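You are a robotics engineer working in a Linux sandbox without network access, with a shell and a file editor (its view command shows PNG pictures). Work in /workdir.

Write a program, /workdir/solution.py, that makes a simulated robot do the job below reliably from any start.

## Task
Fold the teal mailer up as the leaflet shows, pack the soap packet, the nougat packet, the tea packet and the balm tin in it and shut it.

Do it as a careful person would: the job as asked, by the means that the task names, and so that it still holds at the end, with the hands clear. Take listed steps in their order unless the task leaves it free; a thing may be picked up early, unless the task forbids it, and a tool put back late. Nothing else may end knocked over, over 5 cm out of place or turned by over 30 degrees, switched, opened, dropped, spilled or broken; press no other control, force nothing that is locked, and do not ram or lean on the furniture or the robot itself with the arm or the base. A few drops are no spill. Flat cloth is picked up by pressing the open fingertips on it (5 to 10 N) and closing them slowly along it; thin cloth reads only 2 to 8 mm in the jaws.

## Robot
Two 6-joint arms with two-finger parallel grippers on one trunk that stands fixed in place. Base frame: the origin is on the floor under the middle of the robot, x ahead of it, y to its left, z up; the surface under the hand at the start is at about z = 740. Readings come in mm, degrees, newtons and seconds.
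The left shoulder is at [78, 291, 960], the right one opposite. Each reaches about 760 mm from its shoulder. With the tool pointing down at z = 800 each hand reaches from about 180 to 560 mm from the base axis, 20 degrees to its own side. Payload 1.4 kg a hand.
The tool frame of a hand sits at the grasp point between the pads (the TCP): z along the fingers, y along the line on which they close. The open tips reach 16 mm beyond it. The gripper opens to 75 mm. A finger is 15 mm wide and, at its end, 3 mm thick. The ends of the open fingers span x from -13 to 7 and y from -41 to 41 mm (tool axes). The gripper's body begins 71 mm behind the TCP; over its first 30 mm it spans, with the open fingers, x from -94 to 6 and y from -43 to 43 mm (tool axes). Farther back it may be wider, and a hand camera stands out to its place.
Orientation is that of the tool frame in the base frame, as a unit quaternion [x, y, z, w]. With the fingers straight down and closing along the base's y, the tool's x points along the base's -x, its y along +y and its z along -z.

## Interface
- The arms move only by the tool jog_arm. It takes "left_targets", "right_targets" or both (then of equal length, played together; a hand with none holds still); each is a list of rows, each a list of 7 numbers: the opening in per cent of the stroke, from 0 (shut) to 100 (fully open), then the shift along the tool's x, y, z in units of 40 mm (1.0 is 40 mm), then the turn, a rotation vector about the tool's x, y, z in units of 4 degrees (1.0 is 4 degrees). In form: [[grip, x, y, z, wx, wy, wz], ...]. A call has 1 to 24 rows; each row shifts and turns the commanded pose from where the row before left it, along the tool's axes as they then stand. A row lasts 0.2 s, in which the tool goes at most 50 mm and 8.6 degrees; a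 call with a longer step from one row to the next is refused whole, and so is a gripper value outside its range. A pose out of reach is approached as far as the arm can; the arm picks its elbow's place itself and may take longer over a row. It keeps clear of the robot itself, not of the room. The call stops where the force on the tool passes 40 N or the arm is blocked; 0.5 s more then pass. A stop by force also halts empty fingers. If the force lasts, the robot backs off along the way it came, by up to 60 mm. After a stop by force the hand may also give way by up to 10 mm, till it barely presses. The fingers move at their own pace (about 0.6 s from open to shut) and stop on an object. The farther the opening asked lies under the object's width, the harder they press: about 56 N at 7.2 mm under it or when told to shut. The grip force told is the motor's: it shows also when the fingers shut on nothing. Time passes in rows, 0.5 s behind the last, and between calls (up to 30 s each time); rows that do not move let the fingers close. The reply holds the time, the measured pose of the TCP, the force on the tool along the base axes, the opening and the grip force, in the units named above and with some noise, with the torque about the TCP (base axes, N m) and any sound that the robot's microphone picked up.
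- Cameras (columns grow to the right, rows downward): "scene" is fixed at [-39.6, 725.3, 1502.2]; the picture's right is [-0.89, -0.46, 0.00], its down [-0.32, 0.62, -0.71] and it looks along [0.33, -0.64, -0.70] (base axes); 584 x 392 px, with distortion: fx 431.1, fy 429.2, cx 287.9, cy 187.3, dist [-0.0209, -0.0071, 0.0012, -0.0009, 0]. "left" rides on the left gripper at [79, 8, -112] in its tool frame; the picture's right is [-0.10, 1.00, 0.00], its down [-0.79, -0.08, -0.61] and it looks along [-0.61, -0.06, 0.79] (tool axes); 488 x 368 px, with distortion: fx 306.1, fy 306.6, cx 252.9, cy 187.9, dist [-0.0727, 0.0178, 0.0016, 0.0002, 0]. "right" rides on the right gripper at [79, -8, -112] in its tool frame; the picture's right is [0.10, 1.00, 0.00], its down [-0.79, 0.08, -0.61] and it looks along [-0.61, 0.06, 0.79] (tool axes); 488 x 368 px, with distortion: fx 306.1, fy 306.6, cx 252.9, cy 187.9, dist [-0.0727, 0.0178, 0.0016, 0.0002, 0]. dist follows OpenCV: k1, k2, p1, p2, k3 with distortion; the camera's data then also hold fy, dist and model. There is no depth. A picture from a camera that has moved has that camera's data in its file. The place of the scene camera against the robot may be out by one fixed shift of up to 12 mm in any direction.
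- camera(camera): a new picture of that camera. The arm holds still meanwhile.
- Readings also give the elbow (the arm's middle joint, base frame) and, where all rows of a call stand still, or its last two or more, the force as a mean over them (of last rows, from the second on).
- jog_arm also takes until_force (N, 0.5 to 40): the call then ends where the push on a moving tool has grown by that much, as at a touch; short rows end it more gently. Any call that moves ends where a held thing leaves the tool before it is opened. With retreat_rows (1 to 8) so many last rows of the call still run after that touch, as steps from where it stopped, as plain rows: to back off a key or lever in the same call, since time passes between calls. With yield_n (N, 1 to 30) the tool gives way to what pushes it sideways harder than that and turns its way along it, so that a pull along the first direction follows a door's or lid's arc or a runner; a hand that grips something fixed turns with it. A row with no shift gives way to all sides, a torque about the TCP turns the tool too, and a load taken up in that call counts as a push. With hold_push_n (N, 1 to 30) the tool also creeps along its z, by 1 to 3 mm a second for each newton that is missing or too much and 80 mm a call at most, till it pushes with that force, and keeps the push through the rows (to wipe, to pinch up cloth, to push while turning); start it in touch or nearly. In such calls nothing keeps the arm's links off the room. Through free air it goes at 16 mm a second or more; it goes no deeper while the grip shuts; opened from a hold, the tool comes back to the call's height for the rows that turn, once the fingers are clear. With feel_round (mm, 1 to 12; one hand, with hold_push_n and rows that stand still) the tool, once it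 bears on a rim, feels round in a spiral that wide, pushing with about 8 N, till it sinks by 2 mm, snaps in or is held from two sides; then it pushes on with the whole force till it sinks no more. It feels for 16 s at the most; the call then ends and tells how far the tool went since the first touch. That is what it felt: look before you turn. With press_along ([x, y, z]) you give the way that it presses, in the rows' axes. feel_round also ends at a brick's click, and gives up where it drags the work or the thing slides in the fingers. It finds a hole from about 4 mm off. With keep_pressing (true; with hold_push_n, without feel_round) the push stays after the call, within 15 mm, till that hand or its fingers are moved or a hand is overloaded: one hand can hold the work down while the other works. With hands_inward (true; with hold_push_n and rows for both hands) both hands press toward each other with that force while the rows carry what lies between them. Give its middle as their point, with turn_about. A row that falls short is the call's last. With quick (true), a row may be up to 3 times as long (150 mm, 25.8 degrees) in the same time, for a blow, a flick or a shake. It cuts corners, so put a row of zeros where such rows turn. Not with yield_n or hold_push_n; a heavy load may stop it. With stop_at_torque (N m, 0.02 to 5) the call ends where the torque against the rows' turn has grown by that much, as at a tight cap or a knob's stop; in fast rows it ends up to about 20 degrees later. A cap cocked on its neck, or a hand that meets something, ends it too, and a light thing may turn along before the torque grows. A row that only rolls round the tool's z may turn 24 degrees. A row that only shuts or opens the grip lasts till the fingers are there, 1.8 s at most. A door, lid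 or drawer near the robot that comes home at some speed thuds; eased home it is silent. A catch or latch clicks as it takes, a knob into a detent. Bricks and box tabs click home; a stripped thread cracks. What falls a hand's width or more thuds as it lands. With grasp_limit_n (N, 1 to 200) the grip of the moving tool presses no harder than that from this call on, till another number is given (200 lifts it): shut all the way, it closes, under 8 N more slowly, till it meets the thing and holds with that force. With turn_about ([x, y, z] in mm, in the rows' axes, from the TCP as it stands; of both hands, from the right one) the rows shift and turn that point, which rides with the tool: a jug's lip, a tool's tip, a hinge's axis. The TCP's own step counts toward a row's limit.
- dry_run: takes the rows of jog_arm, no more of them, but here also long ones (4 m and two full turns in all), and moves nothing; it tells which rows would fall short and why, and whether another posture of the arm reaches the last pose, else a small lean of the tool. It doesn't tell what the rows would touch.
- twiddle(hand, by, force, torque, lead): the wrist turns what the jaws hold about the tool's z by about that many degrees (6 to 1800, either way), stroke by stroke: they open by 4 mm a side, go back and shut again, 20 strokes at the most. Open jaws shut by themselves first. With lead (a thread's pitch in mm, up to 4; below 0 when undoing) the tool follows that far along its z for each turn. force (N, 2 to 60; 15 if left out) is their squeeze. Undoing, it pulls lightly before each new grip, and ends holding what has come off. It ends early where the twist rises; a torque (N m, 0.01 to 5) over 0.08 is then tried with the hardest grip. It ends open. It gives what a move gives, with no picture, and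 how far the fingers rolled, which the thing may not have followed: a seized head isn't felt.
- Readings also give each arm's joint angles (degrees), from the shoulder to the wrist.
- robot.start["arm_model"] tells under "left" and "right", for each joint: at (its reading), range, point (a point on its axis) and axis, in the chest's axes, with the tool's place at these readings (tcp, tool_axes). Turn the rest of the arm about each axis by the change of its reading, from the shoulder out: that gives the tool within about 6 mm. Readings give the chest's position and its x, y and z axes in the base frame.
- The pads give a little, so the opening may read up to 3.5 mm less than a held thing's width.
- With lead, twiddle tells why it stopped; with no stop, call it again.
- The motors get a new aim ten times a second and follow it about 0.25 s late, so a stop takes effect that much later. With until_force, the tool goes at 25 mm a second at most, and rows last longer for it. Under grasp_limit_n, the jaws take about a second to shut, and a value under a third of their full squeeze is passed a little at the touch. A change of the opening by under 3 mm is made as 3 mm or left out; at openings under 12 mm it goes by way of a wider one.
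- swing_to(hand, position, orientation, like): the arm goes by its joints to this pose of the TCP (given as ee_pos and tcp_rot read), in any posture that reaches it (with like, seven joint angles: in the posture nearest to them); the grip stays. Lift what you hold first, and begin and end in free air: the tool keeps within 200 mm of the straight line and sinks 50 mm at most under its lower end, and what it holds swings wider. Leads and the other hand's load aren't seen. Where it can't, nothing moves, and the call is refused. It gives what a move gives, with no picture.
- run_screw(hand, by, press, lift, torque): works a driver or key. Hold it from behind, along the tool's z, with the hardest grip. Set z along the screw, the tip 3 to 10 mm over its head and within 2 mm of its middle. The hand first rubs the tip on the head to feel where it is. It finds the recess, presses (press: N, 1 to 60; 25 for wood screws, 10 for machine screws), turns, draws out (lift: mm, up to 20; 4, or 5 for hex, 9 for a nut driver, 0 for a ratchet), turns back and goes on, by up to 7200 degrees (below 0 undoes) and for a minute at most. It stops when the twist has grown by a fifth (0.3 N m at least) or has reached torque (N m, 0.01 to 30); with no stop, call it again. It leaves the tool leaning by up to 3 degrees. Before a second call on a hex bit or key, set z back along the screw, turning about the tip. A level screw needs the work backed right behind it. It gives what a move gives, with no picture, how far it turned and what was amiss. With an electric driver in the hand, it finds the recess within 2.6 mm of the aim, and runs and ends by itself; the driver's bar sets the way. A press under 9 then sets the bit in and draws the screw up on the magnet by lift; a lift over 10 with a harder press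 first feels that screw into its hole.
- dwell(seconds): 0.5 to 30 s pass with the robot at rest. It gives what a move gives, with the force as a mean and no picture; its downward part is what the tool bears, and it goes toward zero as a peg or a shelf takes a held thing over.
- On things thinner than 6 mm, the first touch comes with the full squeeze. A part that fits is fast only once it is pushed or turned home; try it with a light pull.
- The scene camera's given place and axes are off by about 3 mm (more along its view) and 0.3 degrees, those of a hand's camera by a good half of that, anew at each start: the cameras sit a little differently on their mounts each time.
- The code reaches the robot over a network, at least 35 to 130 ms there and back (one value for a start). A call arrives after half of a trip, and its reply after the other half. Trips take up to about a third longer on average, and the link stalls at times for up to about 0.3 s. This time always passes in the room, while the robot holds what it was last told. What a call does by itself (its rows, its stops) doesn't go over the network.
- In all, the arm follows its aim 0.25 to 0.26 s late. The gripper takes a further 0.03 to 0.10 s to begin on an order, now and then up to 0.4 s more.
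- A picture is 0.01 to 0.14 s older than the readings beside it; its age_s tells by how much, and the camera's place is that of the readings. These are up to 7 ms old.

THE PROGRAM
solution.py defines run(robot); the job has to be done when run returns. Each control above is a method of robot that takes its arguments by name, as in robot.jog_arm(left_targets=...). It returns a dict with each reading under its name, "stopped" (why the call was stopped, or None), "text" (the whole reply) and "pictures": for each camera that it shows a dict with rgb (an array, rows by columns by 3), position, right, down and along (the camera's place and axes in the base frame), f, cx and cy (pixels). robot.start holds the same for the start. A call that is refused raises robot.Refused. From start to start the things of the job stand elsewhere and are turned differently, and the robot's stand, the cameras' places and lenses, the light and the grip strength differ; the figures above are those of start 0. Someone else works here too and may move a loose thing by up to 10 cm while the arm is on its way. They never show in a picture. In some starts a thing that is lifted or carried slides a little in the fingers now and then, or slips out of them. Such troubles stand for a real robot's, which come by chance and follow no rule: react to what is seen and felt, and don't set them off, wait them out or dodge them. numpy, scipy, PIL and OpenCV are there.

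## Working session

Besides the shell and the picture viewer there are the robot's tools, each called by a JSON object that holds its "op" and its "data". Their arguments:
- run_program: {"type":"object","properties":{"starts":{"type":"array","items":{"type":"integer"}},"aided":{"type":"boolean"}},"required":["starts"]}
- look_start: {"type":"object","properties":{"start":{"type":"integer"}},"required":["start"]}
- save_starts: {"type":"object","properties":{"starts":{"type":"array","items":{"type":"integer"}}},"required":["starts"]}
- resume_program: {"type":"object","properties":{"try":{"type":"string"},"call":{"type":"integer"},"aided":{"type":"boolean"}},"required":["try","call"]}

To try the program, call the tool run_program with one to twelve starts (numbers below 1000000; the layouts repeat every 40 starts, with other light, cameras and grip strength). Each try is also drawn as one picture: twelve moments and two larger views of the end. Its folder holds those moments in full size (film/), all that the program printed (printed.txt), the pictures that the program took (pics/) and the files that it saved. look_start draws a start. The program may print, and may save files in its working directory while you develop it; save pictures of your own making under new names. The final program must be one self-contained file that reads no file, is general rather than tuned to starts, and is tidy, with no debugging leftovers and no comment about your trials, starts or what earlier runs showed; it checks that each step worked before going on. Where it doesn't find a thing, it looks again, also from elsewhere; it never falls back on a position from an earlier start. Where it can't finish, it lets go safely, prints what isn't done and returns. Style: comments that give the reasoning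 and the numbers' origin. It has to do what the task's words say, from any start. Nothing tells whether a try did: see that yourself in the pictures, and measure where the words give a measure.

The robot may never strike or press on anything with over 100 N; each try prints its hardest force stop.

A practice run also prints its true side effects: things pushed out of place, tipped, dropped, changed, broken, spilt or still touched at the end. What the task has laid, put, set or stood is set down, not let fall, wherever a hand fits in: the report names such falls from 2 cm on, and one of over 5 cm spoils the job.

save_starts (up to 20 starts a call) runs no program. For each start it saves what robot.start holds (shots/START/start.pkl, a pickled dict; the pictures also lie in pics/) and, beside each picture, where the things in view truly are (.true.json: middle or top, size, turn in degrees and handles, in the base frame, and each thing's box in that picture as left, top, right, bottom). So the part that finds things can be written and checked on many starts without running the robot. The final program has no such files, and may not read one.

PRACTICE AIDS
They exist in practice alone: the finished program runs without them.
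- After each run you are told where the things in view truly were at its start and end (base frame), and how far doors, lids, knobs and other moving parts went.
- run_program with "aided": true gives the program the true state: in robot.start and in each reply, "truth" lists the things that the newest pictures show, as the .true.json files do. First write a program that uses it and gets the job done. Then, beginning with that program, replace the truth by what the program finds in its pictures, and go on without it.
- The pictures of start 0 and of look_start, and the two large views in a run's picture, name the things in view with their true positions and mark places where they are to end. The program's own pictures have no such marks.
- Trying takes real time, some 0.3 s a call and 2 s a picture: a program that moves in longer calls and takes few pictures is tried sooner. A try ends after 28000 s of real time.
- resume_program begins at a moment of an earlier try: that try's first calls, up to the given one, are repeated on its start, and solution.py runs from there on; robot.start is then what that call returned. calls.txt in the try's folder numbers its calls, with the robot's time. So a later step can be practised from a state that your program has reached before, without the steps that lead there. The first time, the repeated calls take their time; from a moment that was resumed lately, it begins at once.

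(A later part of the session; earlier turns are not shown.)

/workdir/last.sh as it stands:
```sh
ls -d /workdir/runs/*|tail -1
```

{"op": "resume_program", "data": {"try": "047_start8", "call": 255, "aided": true}}

```text
start 8: the program ran to its end; ended at 548 s after 39 calls; force stops 0; side effects: none; picture: runs/049_start8/film.png
truly, at the start (base frame, mm): teal mailer middle [376.0, -87.0, 741.0], turned -10.0 degrees; soap packet middle [225.0, 265.0, 751.0], turned -72.0 degrees; teal mailer inside top [376.0, -83.0, 743.0], turned -10.0 degrees; nougat packet middle [215.0, 170.0, 750.0], turned 69.0 degrees; tea packet middle [242.0, -246.0, 751.0], turned 179.0 degrees; balm tin middle [375.0, -298.0, 751.0], turned 119.0 degrees; teal mailer left lid wing middle [299.0, 100.0, 741.0], turned to 0.0 degrees (shut 90.0, open 0.0); teal mailer lid middle [405.0, 80.0, 741.0], turned to -0.0 degrees (shut 90.0, open 0.0); teal mailer left back ear middle [273.0, 17.0, 741.0], turned to 0.0 degrees (shut 90.0, open 0.0); teal mailer tuck flap middle [419.0, 159.0, 741.0], turned to -0.0 degrees (shut 90.0, open 0.0); teal mailer back wall middle [391.0, -2.0, 741.0], turned to -0.0 degrees (shut 90.0, open 0.0); teal mailer left outer wall middle [250.0, -64.0, 741.0], turned to -0.0 degrees (shut 90.0, open 0.0); teal mailer left front ear middle [243.0, -148.0, 741.0], turned to -0.0 degrees (shut 90.0, open 0.0); teal mailer left wall top middle [218.0, -59.0, 741.0], turned to 0.0 degrees (shut 90.0, open 0.0); teal mailer front wall middle [361.0, -171.0, 741.0], turned to 0.0 degrees (shut 90.0, open 0.0); teal mailer left inner wall middle [187.0, -53.0, 741.0], turned to 0.0 degrees (shut 90.0, open 0.0)
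truly, at the end (base frame, mm): teal mailer middle [439.0, 6.0, 742.0], turned -91.0 degrees; soap packet middle [225.0, 265.0, 751.0], turned -72.0 degrees; teal mailer inside top [443.0, 6.0, 743.0], turned -91.0 degrees; nougat packet middle [215.0, 170.0, 750.0], turned 69.0 degrees; tea packet middle [242.0, -246.0, 751.0], turned 179.0 degrees; balm tin middle [383.0, -281.0, 751.0], turned 118.0 degrees; teal mailer left inner wall middle [441.0, 197.0, 742.0], turned to -0.4 degrees (shut 90.0, open 0.0); teal mailer left wall top middle [441.0, 166.0, 742.0], turned to 0.7 degrees (shut 90.0, open 0.0); teal mailer left front ear middle [409.0, 105.0, 769.0], turned to 80.0 degrees (shut 90.0, open 0.0); teal mailer left lid wing middle [500.0, 113.0, 855.0], turned to 0.0 degrees (shut 90.0, open 0.0); teal mailer right wall top middle [437.0, -89.0, 799.0], turned to 95.0 degrees (shut 90.0, open 0.0); teal mailer right lid wing middle [496.0, -103.0, 855.0], turned to 0.0 degrees (shut 90.0, open 0.0); teal mailer left outer wall middle [441.0, 133.0, 742.0], turned to 0.0 degrees (shut 90.0, open 0.0); teal mailer right outer wall middle [437.0, -93.0, 771.0], turned to 89.6 degrees (shut 90.0, open 0.0); teal mailer right inner wall middle [437.0, -86.0, 770.0], turned to 85.3 degrees (shut 90.0, open 0.0); teal mailer left back ear middle [473.0, 108.0, 769.0], turned to 71.8 degrees (shut 90.0, open 0.0)
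truly, parts that move: teal mailer left lid wing turns from 90 (shut) to 0 (open) degrees: 0 at the start, 0 to 0 on the way, 0 at the end; teal mailer lid turns from 90 (shut) to 0 (open) degrees: -0 at the start, -1.4 to -0 on the way, -1.3 at the end; teal mailer left back ear turns from 90 (shut) to 0 (open) degrees: 0 at the start, 0 to 75.2 on the way, 71.8 at the end; teal mailer tuck flap turns from 90 (shut) to 0 (open) degrees: -0 at the start, -0 to 10.9 on the way, 10.9 at the end; teal mailer back wall turns from 90 (shut) to 0 (open) degrees: -0 at the start, -0 to 89.3 on the way, 89.2 at the end; teal mailer left outer wall turns from 90 (shut) to 0 (open) degrees: -0 at the start, -0 to 0.1 on the way, 0 at the end; teal mailer left front ear turns from 90 (shut) to 0 (open) degrees: -0 at the start, -0 to 87.1 on the way, 80 at the end; teal mailer left wall top turns from 90 (shut) to 0 (open) degrees: 0 at the start, 0 to 0.7 on the way, 0.7 at the end
```

```bash
cd /workdir; cat $(sh last.sh)/log.txt
```

```text
prise (90, 25) caught 69.4 65.55 [-156.7   -5.1   -1.9] | #258 lfe=76 rfe=90 rbe=90 ro=90 rt=95 ri=85 x=439 y=6 yaw=-91
  kept 58.1 57.400000000000006 0.1 | #259 lbe=75
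  off | #261 lfe=81
box [442.9   5.7] -90.8 | #262 lbe=72
== checkpoint lprise at call 262
    [234.  14.   0.  54.] [-234.  -10.   15.] 0.0 | #264 F=88 B=89
    [206.   5.   0.  54.] [-208.   -8.    8.] 0.0 | #265 
    [98. 60.  0. 54.] [-100.  -11.   58.] 0.0 | #266 
    [175.  55.   0.  54.] [-175.  -11.   51.] 0.0 | #267 
    [112.  55.  27.  54.] [-112.  -11.   52.] 26.9 | #269 
top | #278 
    [101.  38.  42.   0.] [-102.   -8.   39.] 43.7 | #280 
    [101.  20.  36.   0.] [-101.  -10.   20.] 35.9 | #281 lfe=84
    [101.  16.  17.   0.] [-102.  -10.   15.] 16.8 | #282 
pinched 7.8 | #283 lfe=87
off | #285 lfe=81
seat [-84.   -0.7  47.9] | #288 
box [442.5   5.3] -90.9 | #294 
== checkpoint side2 at call 294
wall 93
```

```bash
cd /workdir && ls && wc -l src/*.py dev.py chk.py solution.py && cat solution.py
```

```text
__pycache__
cal0.pkl
cal0.py
cal1.py
cam.py
chk.py
coll.npy
collset.pkl
dev.py
dry.pkl
exp.py
fit0.py
fitbody.py
fitcoll.py
fitcoll2.py
geo0.py
kin.py
last.sh
lib.py
mont.py
pics
rect.py
runs
shots
solution.py
src
start0
stiff.py
t1.py
t2.py
t3.py
tr.py
truepose.npy
two.py
v
  100 src/a_geom.py
  282 src/b_arm.py
   45 src/c_view.py
  117 src/d_blank.py
   47 src/e_model.py
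  151 src/f_fold.py
  161 src/g_walls.py
   96 dev.py
  133 chk.py
    7 solution.py
 1139 total
import sys; sys.path.insert(0,'/workdir')
from dev import *
@guarded
def run(robot):
    rig,d=load(robot,'047','seat');spy=rig.robot;F=Builder(rig);F.box=d['B']
    F.prise_side(LEFT,42);cheat(F);save('lprise',rig,B=F.box)
    F.outer_wall(LEFT);F.inner_wall(LEFT);F.seat(LEFT);F.lift_off(LEFT);F.lift_off(RIGHT);F.park(*HANDS);cheat(F);save('side2',rig,B=F.box)
```

```bash
cd /workdir && cat src/a_geom.py src/b_arm.py
```

```text
import re

import numpy as np
import cv2
from scipy.optimize import least_squares
from scipy.spatial.transform import Rotation

LEFT, RIGHT = "left", "right"
HANDS = (LEFT, RIGHT)


class Trouble(Exception):
    """A step could not be done, or did not hold."""


# ---------------------------------------------------------------- geometry

def unit(v):
    v = np.asarray(v, float)
    return v / np.linalg.norm(v)


def turn(axis, degrees):
    """Rotation matrix about a unit axis."""
    x, y, z = axis
    k = np.array([[0, -z, y], [z, 0, -x], [-y, x, 0.0]])
    a = np.radians(degrees)
    return np.eye(3) + np.sin(a) * k + (1 - np.cos(a)) * k @ k


def rx(degrees):
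    return turn((1, 0, 0), degrees)


def ry(degrees):
    return turn((0, 1, 0), degrees)


def rz(degrees):
    return turn((0, 0, 1), degrees)


def from_rotvec(degrees):
    angle = np.linalg.norm(degrees)
    return turn(np.asarray(degrees) / angle, angle) if angle > 1e-9 else np.eye(3)


def rotvec(rot):
    return np.degrees(cv2.Rodrigues(np.ascontiguousarray(rot))[0].ravel())


def pose(position=(0, 0, 0), rot=np.eye(3)):
    t = np.eye(4)
    t[:3, :3], t[:3, 3] = rot, position
    return t


def inv(t):
    return pose(-t[:3, :3].T @ t[:3, 3], t[:3, :3].T)


def apply(t, points):
    return np.asarray(points, float) @ t[:3, :3].T + t[:3, 3]


def shifted(t, by):
    return pose(t[:3, 3] + by, t[:3, :3])


def wrap(degrees):
    return (degrees + 180) % 360 - 180


def yaw_of(t):
    return np.degrees(np.arctan2(t[1, 0], t[0, 0]))


def cosd(a):
    return np.cos(np.radians(a))


def sind(a):
    return np.sin(np.radians(a))


def blend(a, b, share):
    """The pose that share of the way from a to b."""
    spin = rotvec(a[:3, :3].T @ b[:3, :3])
    return pose(a[:3, 3] + share * (b[:3, 3] - a[:3, 3]), a[:3, :3] @ from_rotvec(spin * share))


def apart(a, b):
    """Distance (mm) and angle (degrees) between two poses."""
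    return np.linalg.norm(a[:3, 3] - b[:3, 3]), np.linalg.norm(rotvec(a[:3, :3].T @ b[:3, :3]))


def hand_down(heading, lean=0.0, toward=0.0):
    """Tool axes with the fingers down and the gripper's back (its -x) facing `heading`;
    then the fingertips are swung by `lean` degrees to the direction `toward`."""
    return turn((sind(toward), -cosd(toward), 0), lean) @ rz(heading) @ np.diag([-1.0, 1, -1])
# -------------------------------------------------------------------- arms

JOINTS = [0, 1, 3, 4, 5, 6]     # the third of the seven listed joints is a fixed dummy
TIP = 16.0                      # the fingertips reach this far beyond the TCP
STROKE = 75.0
# Degrees by which each joint yields per N m of gravity load without its motor
# noticing, and rough link masses (kg) for that load; both fitted to camera measurements.
SAG = np.array([0.0, 0.06, 0.12, 0.7, 0.5, 0.0])
MASSES = (1.2, 1.0, 0.45, 0.4, 0.9)
# The motors hold their aim like springs (N m per radian, from force against lag).
STIFFNESS = np.array([80.0, 80.0, 80.0, 11.0, 10.0, 10.0])
FLEX = 0.6                      # mm a newton by which links and gears give unseen by the motors
# Corners of the gripper's body and the hand camera (tool frame). They must keep out of the
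# plate that carries the arms, which with the robot's own margin reaches to x = 188.
HULL = np.array([(x, y, z) for x in (-94, 6) for y in (-43, 43) for z in (-71, -101)] + [(95, 0, -112)]
                + [(-44 + x, y, -170) for x, y in ((34, 0), (-34, 0), (0, 34), (0, -34))], float)
PLATE_FRONT, PLATE_BOTTOM, PLATE_TOP = 188.0, 790.0, 905.0


class Arm:
    """Kinematics of one arm, with the joint offsets that separate its readings from the truth."""

    def __init__(self, start, hand):
        model = start["arm_model"][hand]
        chest = np.array(start["chest position"], float)
        self.hand = hand
        self.side = 1 if hand == LEFT else -1
        self.rest = np.array(model["at"], float)[JOINTS]
        self.low, self.high = np.array(model["range"], float)[JOINTS].T
        self.points = np.array(model["point"], float)[JOINTS] + chest
        self.axes = np.array([unit(a) for a in np.array(model["axis"])[JOINTS]])
        tool = Rotation.from_matrix(np.array(model["tool_axes"]).T).as_matrix()
        self.tool = pose(np.array(model["tcp"]) + chest, tool)
        self.offsets = np.zeros(6)
        self.mount = np.eye(4)      # error of the camera's seat on the hand

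    def chain(self, q):
        """Tool pose, and a point and the axis of each joint, at joint angles q."""
        rot, shift = np.eye(3), np.zeros(3)
        points, axes = np.empty((6, 3)), np.empty((6, 3))
        for i in range(6):
            points[i], axes[i] = rot @ self.points[i] + shift, rot @ self.axes[i]
            rot = rot @ turn(self.axes[i], q[i] - self.rest[i])
            shift = points[i] - rot @ self.points[i]
        return pose(shift, rot) @ self.tool, points, axes

    def forward(self, q):
        return self.chain(q)[0]

    def solve(self, target, q):
        """Joint angles nearest to q for a tool pose, and the miss in mm (1 degree counts 3.5 mm)."""
        q = np.array(q, float)
        for _ in range(40):
            tool, points, axes = self.chain(q)
            spin = np.radians(rotvec(target[:3, :3] @ tool[:3, :3].T))
            miss = np.r_[target[:3, 3] - tool[:3, 3], 200 * spin]
            if np.linalg.norm(miss) < 0.05:
                break
            jac = np.vstack([np.cross(axes, tool[:3, 3] - points).T, 200 * axes.T])
            step = np.degrees(np.linalg.solve(jac.T @ jac + 25 * np.eye(6), jac.T @ miss))
            q = np.clip(q + step * min(1, 20 / np.abs(step).max()), self.low, self.high)
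        return q, np.linalg.norm(miss)

    def sag(self, q):
        tool, points, axes = self.chain(q)
        centres = [(points[1] + points[2]) / 2, (points[2] + points[3]) / 2, points[3], points[4],
                   apply(tool, (-40, 0, -110))]
        torque = np.zeros(6)
        for centre, mass, carried_by in zip(centres, MASSES, (2, 3, 3, 4, 6)):
            moment = np.cross(centre - points[:carried_by], (0, 0, -9.81e-3 * mass))
            torque[:carried_by] += (moment * axes[:carried_by]).sum(1)
        return SAG * torque

    def error(self, q):
        """The rigid motion that takes the pose read at q to the true one."""
        return self.forward(q + self.offsets + self.sag(q)) @ inv(self.forward(q))

    def give(self, q, push):
        """Degrees by which the joints lag their aim while the tool exerts `push`: a force in the
        base frame, at the fingertips or at the place along the jaws' line that a fourth number gives."""
        tool, points, axes = self.chain(q)
        at = apply(tool, (0, push[3] if len(push) > 3 else 0, TIP))
        torque = np.cross(axes, at - points) @ push[:3] / 1000
        return np.degrees(torque / STIFFNESS)

    def command_for(self, target, q, push=None):
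        """The pose to ask for so that the tool truly comes to `target` and pushes there with the
        force `push`; the joint angles asked; the miss."""
        bias = self.offsets + self.sag(q)
        true_q, miss = self.solve(target, q + bias)
        q = true_q - self.offsets - self.sag(true_q - bias)
        if push is not None:
            q = q + self.give(q, push)
        return self.forward(q), q, miss

    def posture(self, target):
        """Joint angles for a true pose, whatever the arm's present ones; None if out of reach."""
        bearing = np.degrees(np.arctan2(target[1, 3] - self.points[0, 1], target[0, 3] - self.points[0, 0]))
        for roll in (0, -80, 80):
            _, q, miss = self.command_for(target, np.array([-bearing, 40, 85, 45, 90, roll]))
            if miss < 0.5:
                return q
        return None

    def margin(self, q):
        """Degrees left to the nearest joint limit. The elbow is straight at 14, not at its limit."""
        return min((q - self.low).min(), (self.high - q).min(), q[2] - 24)


class Rig:
    """The robot's controls in terms of true tool poses."""

    carrying = False

    def __init__(self, robot):
        self.robot = robot
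        self.reading = robot.start
        self.arms = {h: Arm(robot.start, h) for h in HANDS}
        self.command = {h: self.read_pose(h) for h in HANDS}
        self.opening = {h: self.reading[h + "_opening"] for h in HANDS}
        self.aim = {h: self.where(h) for h in HANDS}

    def read_pose(self, hand):
        rot = Rotation.from_quat(self.reading[hand + "_tcp_rot"]).as_matrix()
        return pose(self.reading[hand + "_ee_pos"], rot)

    def joints(self, hand):
        return np.array(self.reading[hand + "_joint angles"], float)[JOINTS]

    def where(self, hand):
        return self.arms[hand].error(self.joints(hand)) @ self.read_pose(hand)

    def force(self, hand):
        return np.array(self.reading[hand + "_force"], float)

    def gap(self, hand):
        return self.reading[hand + "_opening"]

    @staticmethod
    def steps(first, waypoints, pace=40.0, spin=7.5):
        """One pose a row along straight legs; a row may take 50 mm and 8.6 degrees at the most."""
        rows = []
        for point in waypoints:
            distance, angle = apart(first, point)
            count = max(1, int(np.ceil(max(distance / pace, angle / spin) - 1e-6)))
            rows += [blend(first, point, (i + 1) / count) for i in range(count)]
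            first = point
        return rows

    def trace(self, hand, rows, q=None, pushes=None):
        """Commands and joint angles for true poses, or None where the arm can't follow them."""
        arm = self.arms[hand]
        q = self.joints(hand) if q is None else q
        commands, angles = [], []
        for i, row in enumerate(rows):
            command, q, miss = arm.command_for(row, q, None if pushes is None else pushes[min(i, len(pushes) - 1)])
            x, _, z = apply(command, HULL).T
            if miss > 0.5 or arm.margin(q) < 0.5 or ((x < PLATE_FRONT) & (z > PLATE_BOTTOM) & (z < PLATE_TOP)).any():
                return None
            commands.append(command)
            angles.append(q)
        return commands, angles

    def play(self, paths, openings=None, pushes=None, **options):
        """Run true poses, one a row, for one hand or both. False if the call was stopped."""
        count = max(len(p) for p in paths.values())
        plan = {}
        for hand, path in paths.items():
            path = list(path) + [path[-1]] * (count - len(path))
            traced = self.trace(hand, path, pushes=(pushes or {}).get(hand))
            if traced is None:
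                raise Trouble(f"the {hand} arm can't reach where it has to go")
            gaps = list(np.atleast_1d((openings or {}).get(hand, self.opening[hand])))
            plan[hand] = list(zip(path, traced[0], gaps + [gaps[-1]] * (count - len(gaps))))
        done = 0
        while done < count:
            rows, ends, command = {hand: [] for hand in plan}, [], dict(self.command)
            for i in range(done, count):
                # A change of push moves the command too, which can make a row longer than allowed.
                parts = max(len(self.steps(command[h], [plan[h][i][1]], 49, 8.4)) for h in plan)
                if len(ends) + parts > 24:
                    break
                ends += [i] * parts
                for hand in plan:
                    marks = [blend(command[hand], plan[hand][i][1], k / parts) for k in range(parts + 1)]
                    for a, b in zip(marks, marks[1:]):
                        step = inv(a) @ b
                        rows[hand].append([float(np.clip(100 * plan[hand][i][2] / STROKE, 0, 100)),
                                           *(step[:3, 3] / 40).tolist(), *(rotvec(step[:3, :3]) / 4).tolist()])
                    command[hand] = marks[-1]
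            self.reading = self.robot.jog_arm(**{h + "_targets": r for h, r in rows.items()}, **options)
            done = ends[-1] + 1
            for hand in plan:
                self.aim[hand], self.command[hand], self.opening[hand] = plan[hand][done - 1]
            why = self.reading["stopped"] or ""
            if why or "out of reach" in self.reading["text"]:
                for hand in plan:
                    self.command[hand], self.aim[hand] = self.read_pose(hand), self.where(hand)
                # A springy flap that touches both fingers and gives way counts as a lost hold.
                row = re.search(r"row (\d+)", why)
                if self.carrying or "left the tool" not in why or not row:
                    return False
                done = max(ends[min(int(row[1]), len(ends)) - 1], ends[0] + (ends[0] < count - 1))
        return True

    def move(self, hand, *waypoints, pace=40.0, spin=7.5, opening=None, **options):
        rows = self.steps(self.aim[hand], waypoints, pace, spin)
        return self.play({hand: rows}, None if opening is None else {hand: opening}, **options)

    def ease(self, hand, waypoints, pushes=None):
        """The least joint margin along these poses; -1 if the arm can't take them all."""
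        q = self.arms[hand].posture(waypoints[0])
        traced = None if q is None else self.trace(hand, waypoints, q, pushes)
        return -1 if traced is None else min(self.arms[hand].margin(q) for q in traced[1])

    def route(self, hand, goal):
        """Rows to a pose in free air. The position goes straight, but the turn follows the joints,
        since the shortest turn may lie beyond the wrist's range."""
        arm, start = self.arms[hand], self.aim[hand]
        first, last = self.joints(hand), arm.posture(goal)
        if last is None:
            raise Trouble(f"the {hand} arm can't reach where it has to go")
        count = int(max(np.abs(last - first).max() / 6.5, apart(start, goal)[0] / 36, apart(start, goal)[1] / 6.5)) + 1
        shares = np.arange(1, count + 1) / count
        swung = [arm.error(q) @ arm.forward(q) for q in first + shares[:, None] * (last - first)]
        straight = [pose(blend(start, goal, s)[:3, 3], t[:3, :3]) for s, t in zip(shares, swung)]
        if self.trace(hand, straight) is not None:
            return straight
        return [shifted(t, (0, 0, max(0, s[2, 3] - t[2, 3]))) for s, t in zip(straight, swung)]

    def travel(self, goals, openings=None):
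        if not self.play({h: self.route(h, goal) for h, goal in goals.items()}, openings):
            raise Trouble("an arm was stopped on its way")

    def settle(self, hand, target, rounds=2, most=25.0):
        """Make up for the lag that friction and load leave between the aim and the hand."""
        for _ in range(rounds):
            lag = apply(target, (0, 0, TIP)) - apply(self.where(hand), (0, 0, TIP))
            lead = self.aim[hand][:3, 3] + lag - target[:3, 3]
            if np.linalg.norm(lag) < 1.2 or np.linalg.norm(lead) > most:
                break
            self.play({hand: [shifted(self.aim[hand], lag)] * 2})

    def drive(self, hand, marks, force, most, jaw=0.0):
        """Go through close (pose, direction) marks against a flap that resists along those directions.
        The arm gives 2 to 11 mm a newton, so each step is led by the force that the last lag showed."""
        arm, tip = self.arms[hand], (0, jaw, TIP)
        for mark, way in list(marks) + [marks[-1]]:
            for _ in range(5):
                push, target = force * way, shifted(mark, way * force * FLEX)
                if not self.play({hand: self.steps(self.aim[hand], [target], 12)}, pushes={hand: [(*push, jaw)]}):
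                    raise Trouble("a flap is stuck")
                q = self.joints(hand)
                soft = apply(arm.forward(q + arm.give(q, (*way, jaw))), tip) - apply(arm.forward(q), tip) + FLEX * way
                lag = apply(target, tip) - apply(self.where(hand), tip)
                if DEBUG: note('d%.1f' % force, *lag.round().astype(int), end=' ')
                force = float(np.clip(force + lag @ soft / (soft @ soft + 2), 0, most))
                if lag @ way < 6:
                    break
            else:
                break
        return push

    def back_off(self, hand, waypoints, push, pace=15.0):
        """Leave a loaded pose, dropping the push over the first rows."""
        rows = self.steps(self.aim[hand], waypoints, pace)
        self.play({hand: rows}, pushes={hand: [push * share for share in (0.75, 0.5, 0.25, 0)]})

    def move_both(self, waypoints, pace=40.0, spin=7.5, openings=None):
        return self.play({h: self.steps(self.aim[h], w, pace, spin) for h, w in waypoints.items()}, openings)

    def grip(self, hand, opening, **options):
        return self.play({hand: [self.aim[hand]]}, {hand: opening}, **options)

    def picture(self, camera):
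        data = self.robot.camera(camera=camera)["pictures"][camera]
        view = View(data, camera)
        if camera in HANDS:
            view.q, view.tool = self.joints(camera), self.read_pose(camera)
            view.seat = inv(view.tool) @ view.place
            view.place = self.where(camera) @ view.seat @ self.arms[camera].mount
        return view
```

```bash
cd /workdir && cat src/c_view.py src/d_blank.py src/e_model.py
```

```text
# ----------------------------------------------------------------- pictures

class View:
    """A picture with its camera's model."""

    def __init__(self, data, name):
        self.name = name
        self.rgb = np.asarray(data["rgb"])
        axes = np.array([data["right"], data["down"], data["along"]], float).T
        self.place = pose(data["position"], Rotation.from_matrix(axes).as_matrix())
        self.focal = np.array([data["f"], data.get("fy", data["f"])], float)
        self.centre = np.array([data["cx"], data["cy"]], float)
        self.dist = np.array(data.get("dist", np.zeros(5)), float)
        r, g, b = cv2.split(cv2.GaussianBlur(self.rgb.astype(np.float32), (0, 0), 0.7))
        # Teal has much less red than green and blue, wood much more, and the grey robot
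        # lies between; the 30 keeps the grain of dark pixels from counting as colour.
        self.cool = ((g + b) / 2 - r) / (r + g + b + 30)
        self.teal = self.cool > 0.07
        self.warm = (self.cool < -0.08) & (r > 70)

    def project(self, points, place=None):
        place = self.place if place is None else place
        local = (np.asarray(points, float) - place[:3, 3]) @ place[:3, :3]
        depth = np.maximum(local[..., 2], 1e-3)
        x, y = local[..., 0] / depth, local[..., 1] / depth
        k1, k2, p1, p2, k3 = self.dist
        r2 = np.minimum(x * x + y * y, 1.5)     # beyond the picture the polynomial folds back
        radial = 1 + r2 * (k1 + r2 * (k2 + r2 * k3))
        flat = np.stack([x * radial + 2 * p1 * x * y + p2 * (r2 + 2 * x * x),
                         y * radial + p1 * (r2 + 2 * y * y) + 2 * p2 * x * y], -1)
        return np.clip(flat * self.focal + self.centre, -1e4, 1e4)

    def on_level(self, pixels, z):
        """Where the rays through these pixels meet the level plane at height z."""
        matrix = np.array([[self.focal[0], 0, self.centre[0]], [0, self.focal[1], self.centre[1]], [0, 0, 1]])
        flat = cv2.undistortPoints(np.asarray(pixels, float).reshape(-1, 1, 2), matrix, self.dist).reshape(-1, 2)
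        rays = np.c_[flat, np.ones(len(flat))] @ self.place[:3, :3].T
        return self.place[:3, 3] + rays * ((z - self.place[2, 3]) / rays[:, 2])[:, None]

    @staticmethod
    def sample(image, pixels):
        pixels = np.asarray(pixels, np.float32)
        grid = pixels.reshape(-1, pixels.shape[-2], 2)
        values = cv2.remap(image.astype(np.float32), grid[..., 0], grid[..., 1], cv2.INTER_LINEAR)
        return values.reshape(pixels.shape[:-1] + image.shape[2:])
# ------------------------------------------------------------ the flat blank
# Box frame: origin on the table under the middle of the floor panel, x along the
# long side, y toward the lid, z up. All sizes were measured on the blank, in mm.

TABLE = 740.0
CARD = 3.0
HALF_OUTLINE = [
    (0, -104.5), (7, -107.5), (10.5, -114.6), (95, -114.6), (95, -112.8), (122, -110.6), (146.5, -97.6),
    (146.5, -60), (146.5, -57.9), (156.3, -57.9), (163, -54), (218.8, -50.9), (218.8, 50.9), (163, 54),
    (156.3, 57.9), (146.5, 57.9), (146.5, 60), (146.5, 97.6), (122, 110.4), (95, 112.3), (95, 114.6), (87, 117),
    (99.5, 120.8), (112, 130), (125.5, 147.6), (135, 164.2), (135, 200.4), (87.2, 216.6), (87.2, 224.3),
    (81.9, 224.3), (81.9, 256), (78.6, 266.4), (72, 272.6), (62, 275.8), (0, 275.8)]
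OUTLINE = np.array(HALF_OUTLINE + [(-x, y) for x, y in HALF_OUTLINE[-2:0:-1]], float)


def edge_points(polygon, spacing=4.0, shortest=8.0):
    """Points along an anticlockwise polygon's sides, with their outward normals."""
    points, normals = [], []
    for a, b in zip(polygon, np.roll(polygon, -1, 0)):
        length = np.linalg.norm(b - a)
        if length >= shortest:
            count = max(1, int(length / spacing))
            points += [a + (b - a) * (i + 0.5) / count for i in range(count)]
            normals += [np.array([b[1] - a[1], a[0] - b[0]]) / length] * count
    return np.array(points), np.array(normals)


def match_outline(view, place, reach):
    """Pair the blank's outline, seen from `place` (box frame), with the teal-to-wood edges within
    `reach` pixels. Gives the model points, the pixels found and the edges' normals there."""
    flat, normal = edge_points(OUTLINE)
    # An edge that faces the camera shows the card's dark side, which ends on the table.
    facing = ((place[:2, 3] - flat) * normal).sum(1) > 0
    points = np.c_[flat, np.where(facing, 0, CARD)]
    pixels = view.project(points, place)
    along = view.project(points + np.c_[-normal[:, 1], normal[:, 0], 0 * facing], place) - pixels
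    across = np.c_[along[:, 1], -along[:, 0]] / (np.linalg.norm(along, axis=1)[:, None] + 1e-9)
    outward = view.project(points + np.c_[normal, 0 * facing], place) - pixels
    across *= np.sign((outward * across).sum(1))[:, None]
    offsets = np.arange(-reach - 3, reach + 3.1, 0.5)
    lines = pixels[:, None] + across[:, None] * offsets[None, :, None]
    teal, warm, red = (view.sample(image, lines) for image in (view.teal, view.warm, view.rgb[..., 0]))
    rise = (red[:, 7:-5] - red[:, 5:-7]).clip(0) * (teal[:, :-12] > 0.5) * (warm[:, 12:] > 0.5)
    offsets = offsets[6:-6]
    score = rise / (1 + (offsets / reach) ** 2)
    weight = rise ** 2 * (np.abs(np.arange(len(offsets)) - score.argmax(1)[:, None]) <= 3)
    found = pixels + across * ((weight * offsets).sum(1) / (weight.sum(1) + 1e-9))[:, None]
    good = score.max(1) > 3
    return points[good], found[good], across[good]


def edge_misses(view, place, matches):
    points, pixels, normals = matches
    return ((view.project(points, place) - pixels) * normals).sum(1)


def fit_camera(view, guess, reaches=(45, 45, 30, 30, 20, 12, 8, 5, 3, 3)):
    """The camera's pose over the flat blank, from its outline. An uncalibrated hand camera is
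    mostly turned (up to 6 degrees, 35 pixels), so its position is held while the search is wide."""
    place = guess
    for reach in reaches:
        matches = match_outline(view, place, reach)
        if len(matches[0]) < 30:
            return None

        def moved(x, place=place):
            return pose(place[:3, 3] + x[:3], from_rotvec(x[3:] / 3.5) @ place[:3, :3])

        def misses(x):
            trial = moved(x)
            drift = (trial[:3, 3] - guess[:3, 3]) * (0.1 if reach > 10 else 0.02)
            return np.r_[edge_misses(view, trial, matches), drift]

        place = moved(least_squares(misses, np.zeros(6), loss="cauchy", f_scale=max(0.5, reach / 8)).x)
    if np.median(np.abs(edge_misses(view, place, matches))) > 0.6:
        return None
    return place, matches


def calibrate(rig, sightings, box):
    """Fit both arms' joint offsets, the cameras' seats and the blank's pose to hand pictures of it.
    The priors are the stated errors: a degree at the shoulder, up to three at the wrist, 2 mm at a seat."""
    spread = np.tile(np.r_[0.8, 1.0, 1.5, 2.0, 2.0, 3.0, 1.2, 1.2, 2.0, 0.2, 0.2, 0.2], 2)
    notes = []
    for view, place, matches in sightings:
        # How firmly the picture fixes each way of moving the camera; edges are good to about half a
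        # pixel but err together, and the arm's play adds about 1 mm and 0.25 degrees that no model has.
        base = edge_misses(view, place, matches)
        jac = np.array([edge_misses(view, place @ pose(d[:3], from_rotvec(d[3:])), matches) - base
                        for d in np.eye(6) * 0.01]).T / 0.01
        covariance = np.linalg.inv(jac.T @ jac / 1.5 ** 2 + 1e-4 * np.eye(6))
        covariance += np.diag([1.0] * 3 + [0.2] * 3) ** 2
        arm = rig.arms[view.name]
        notes.append((view, place, np.linalg.cholesky(np.linalg.inv(covariance)).T, view.q + arm.sag(view.q),
                      inv(arm.forward(view.q)) @ view.tool @ view.seat))

    def unpack(x):
        parts = {h: (p[:6], pose(p[6:9], from_rotvec(p[9:]))) for h, p in zip(HANDS, x[:24].reshape(2, 12))}
        return parts, pose(box[:3, 3] + [x[24], x[25], 0], rz(x[26]) @ box[:3, :3])

    def misses(x):
        parts, trial = unpack(x)
        rows = [x[:24] / spread, x[24:] / (15, 15, 3)]
        for view, place, weight, q, seat in notes:
            offsets, mount = parts[view.name]
            slip = inv(trial @ place) @ rig.arms[view.name].forward(q + offsets) @ seat @ mount
            rows.append(weight @ np.r_[slip[:3, 3], rotvec(slip[:3, :3])])
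        return np.concatenate(rows)

    fit = least_squares(misses, np.zeros(27), loss="soft_l1", f_scale=2.0)
    parts, box = unpack(fit.x)
    for hand, (offsets, mount) in parts.items():
        rig.arms[hand].offsets, rig.arms[hand].mount = offsets, mount
    for hand in HANDS:
        arm = rig.arms[hand]
        rig.aim[hand] = arm.error(rig.joints(hand)) @ rig.command[hand]
    return box, np.sqrt(np.mean(fit.fun[27:] ** 2))
# ------------------------------------------------------- the jointed mailer

def mirrored(polygon):
    return [(-x, y) for x, y in polygon[::-1]]


def whole(half):
    return half + mirrored([p for p in half if p[0]])


def build_panels():
    """Each panel: its parent, a point of its crease, the direction from it to its parent,
    and its anticlockwise outline on the flat blank."""
    panels = {
        "floor": (None, (0, 0), 0, whole([(98.3, -56.4), (98.3, 56.4)])),
        "front": ("floor", (0, -56.4), 90, whole([(0, -104.5), (7, -107.5), (10.5, -114.6), (95, -114.6), (95, -56.4)])),
        "back": ("floor", (0, 56.4), -90, whole([(95, 56.4), (95, 114.6)])),
        "lid": ("back", (0, 114.6), -90, whole([(87.2, 114.6), (87.2, 224.3)])),
        "tuck": ("lid", (0, 224.3), -90,
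                 whole([(81.9, 224.3), (81.9, 256), (78.6, 266.4), (72, 272.6), (62, 275.8)]))}
    ear = [(95, 60), (146.5, 60), (146.5, 97.6), (122, 110.5), (95, 112.5)]
    right = {
        "front ear": ("front", 95, [(x, -y) for x, y in ear[::-1]]),
        "back ear": ("back", 95, ear),
        "outer": ("floor", 98.3, [(98.3, -57.9), (156.3, -57.9), (156.3, 57.9), (98.3, 57.9)]),
        "top": ("outer", 156.3, [(156.3, -57.9), (163, -54), (163, 54), (156.3, 57.9)]),
        "inner": ("top", 163, [(163, -54), (218.8, -50.9), (218.8, 50.9), (163, 54)]),
        "wing": ("lid", 87.2, [(87.2, 117), (99.5, 120.8), (112, 130), (125.5, 147.6), (135, 164.2),
                               (135, 200.4), (87.2, 216.6)])}
    for name, (parent, x, outline) in right.items():
        for side, sign in ((LEFT, -1), (RIGHT, 1)):
            panels[f"{side} {name}"] = (f"{side} {parent}" if parent in right else parent, (sign * x, 0),
                                        90 + 90 * sign, outline if sign > 0 else mirrored(outline))
    return {name: (parent, np.array([*at, CARD / 2]), inward, np.array(outline, float))
            for name, (parent, at, inward, outline) in panels.items()}


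PANELS = build_panels()


def panel_poses(angles):
    """For each panel, the motion that takes it from the flat blank to its folded place."""
    poses = {}
    for name, (parent, at, inward, _) in PANELS.items():
        rot = turn((-sind(inward), cosd(inward), 0), angles.get(name, 0.0))
        poses[name] = poses.get(parent, np.eye(4)) @ pose(at - rot @ at, rot)
    return poses
```

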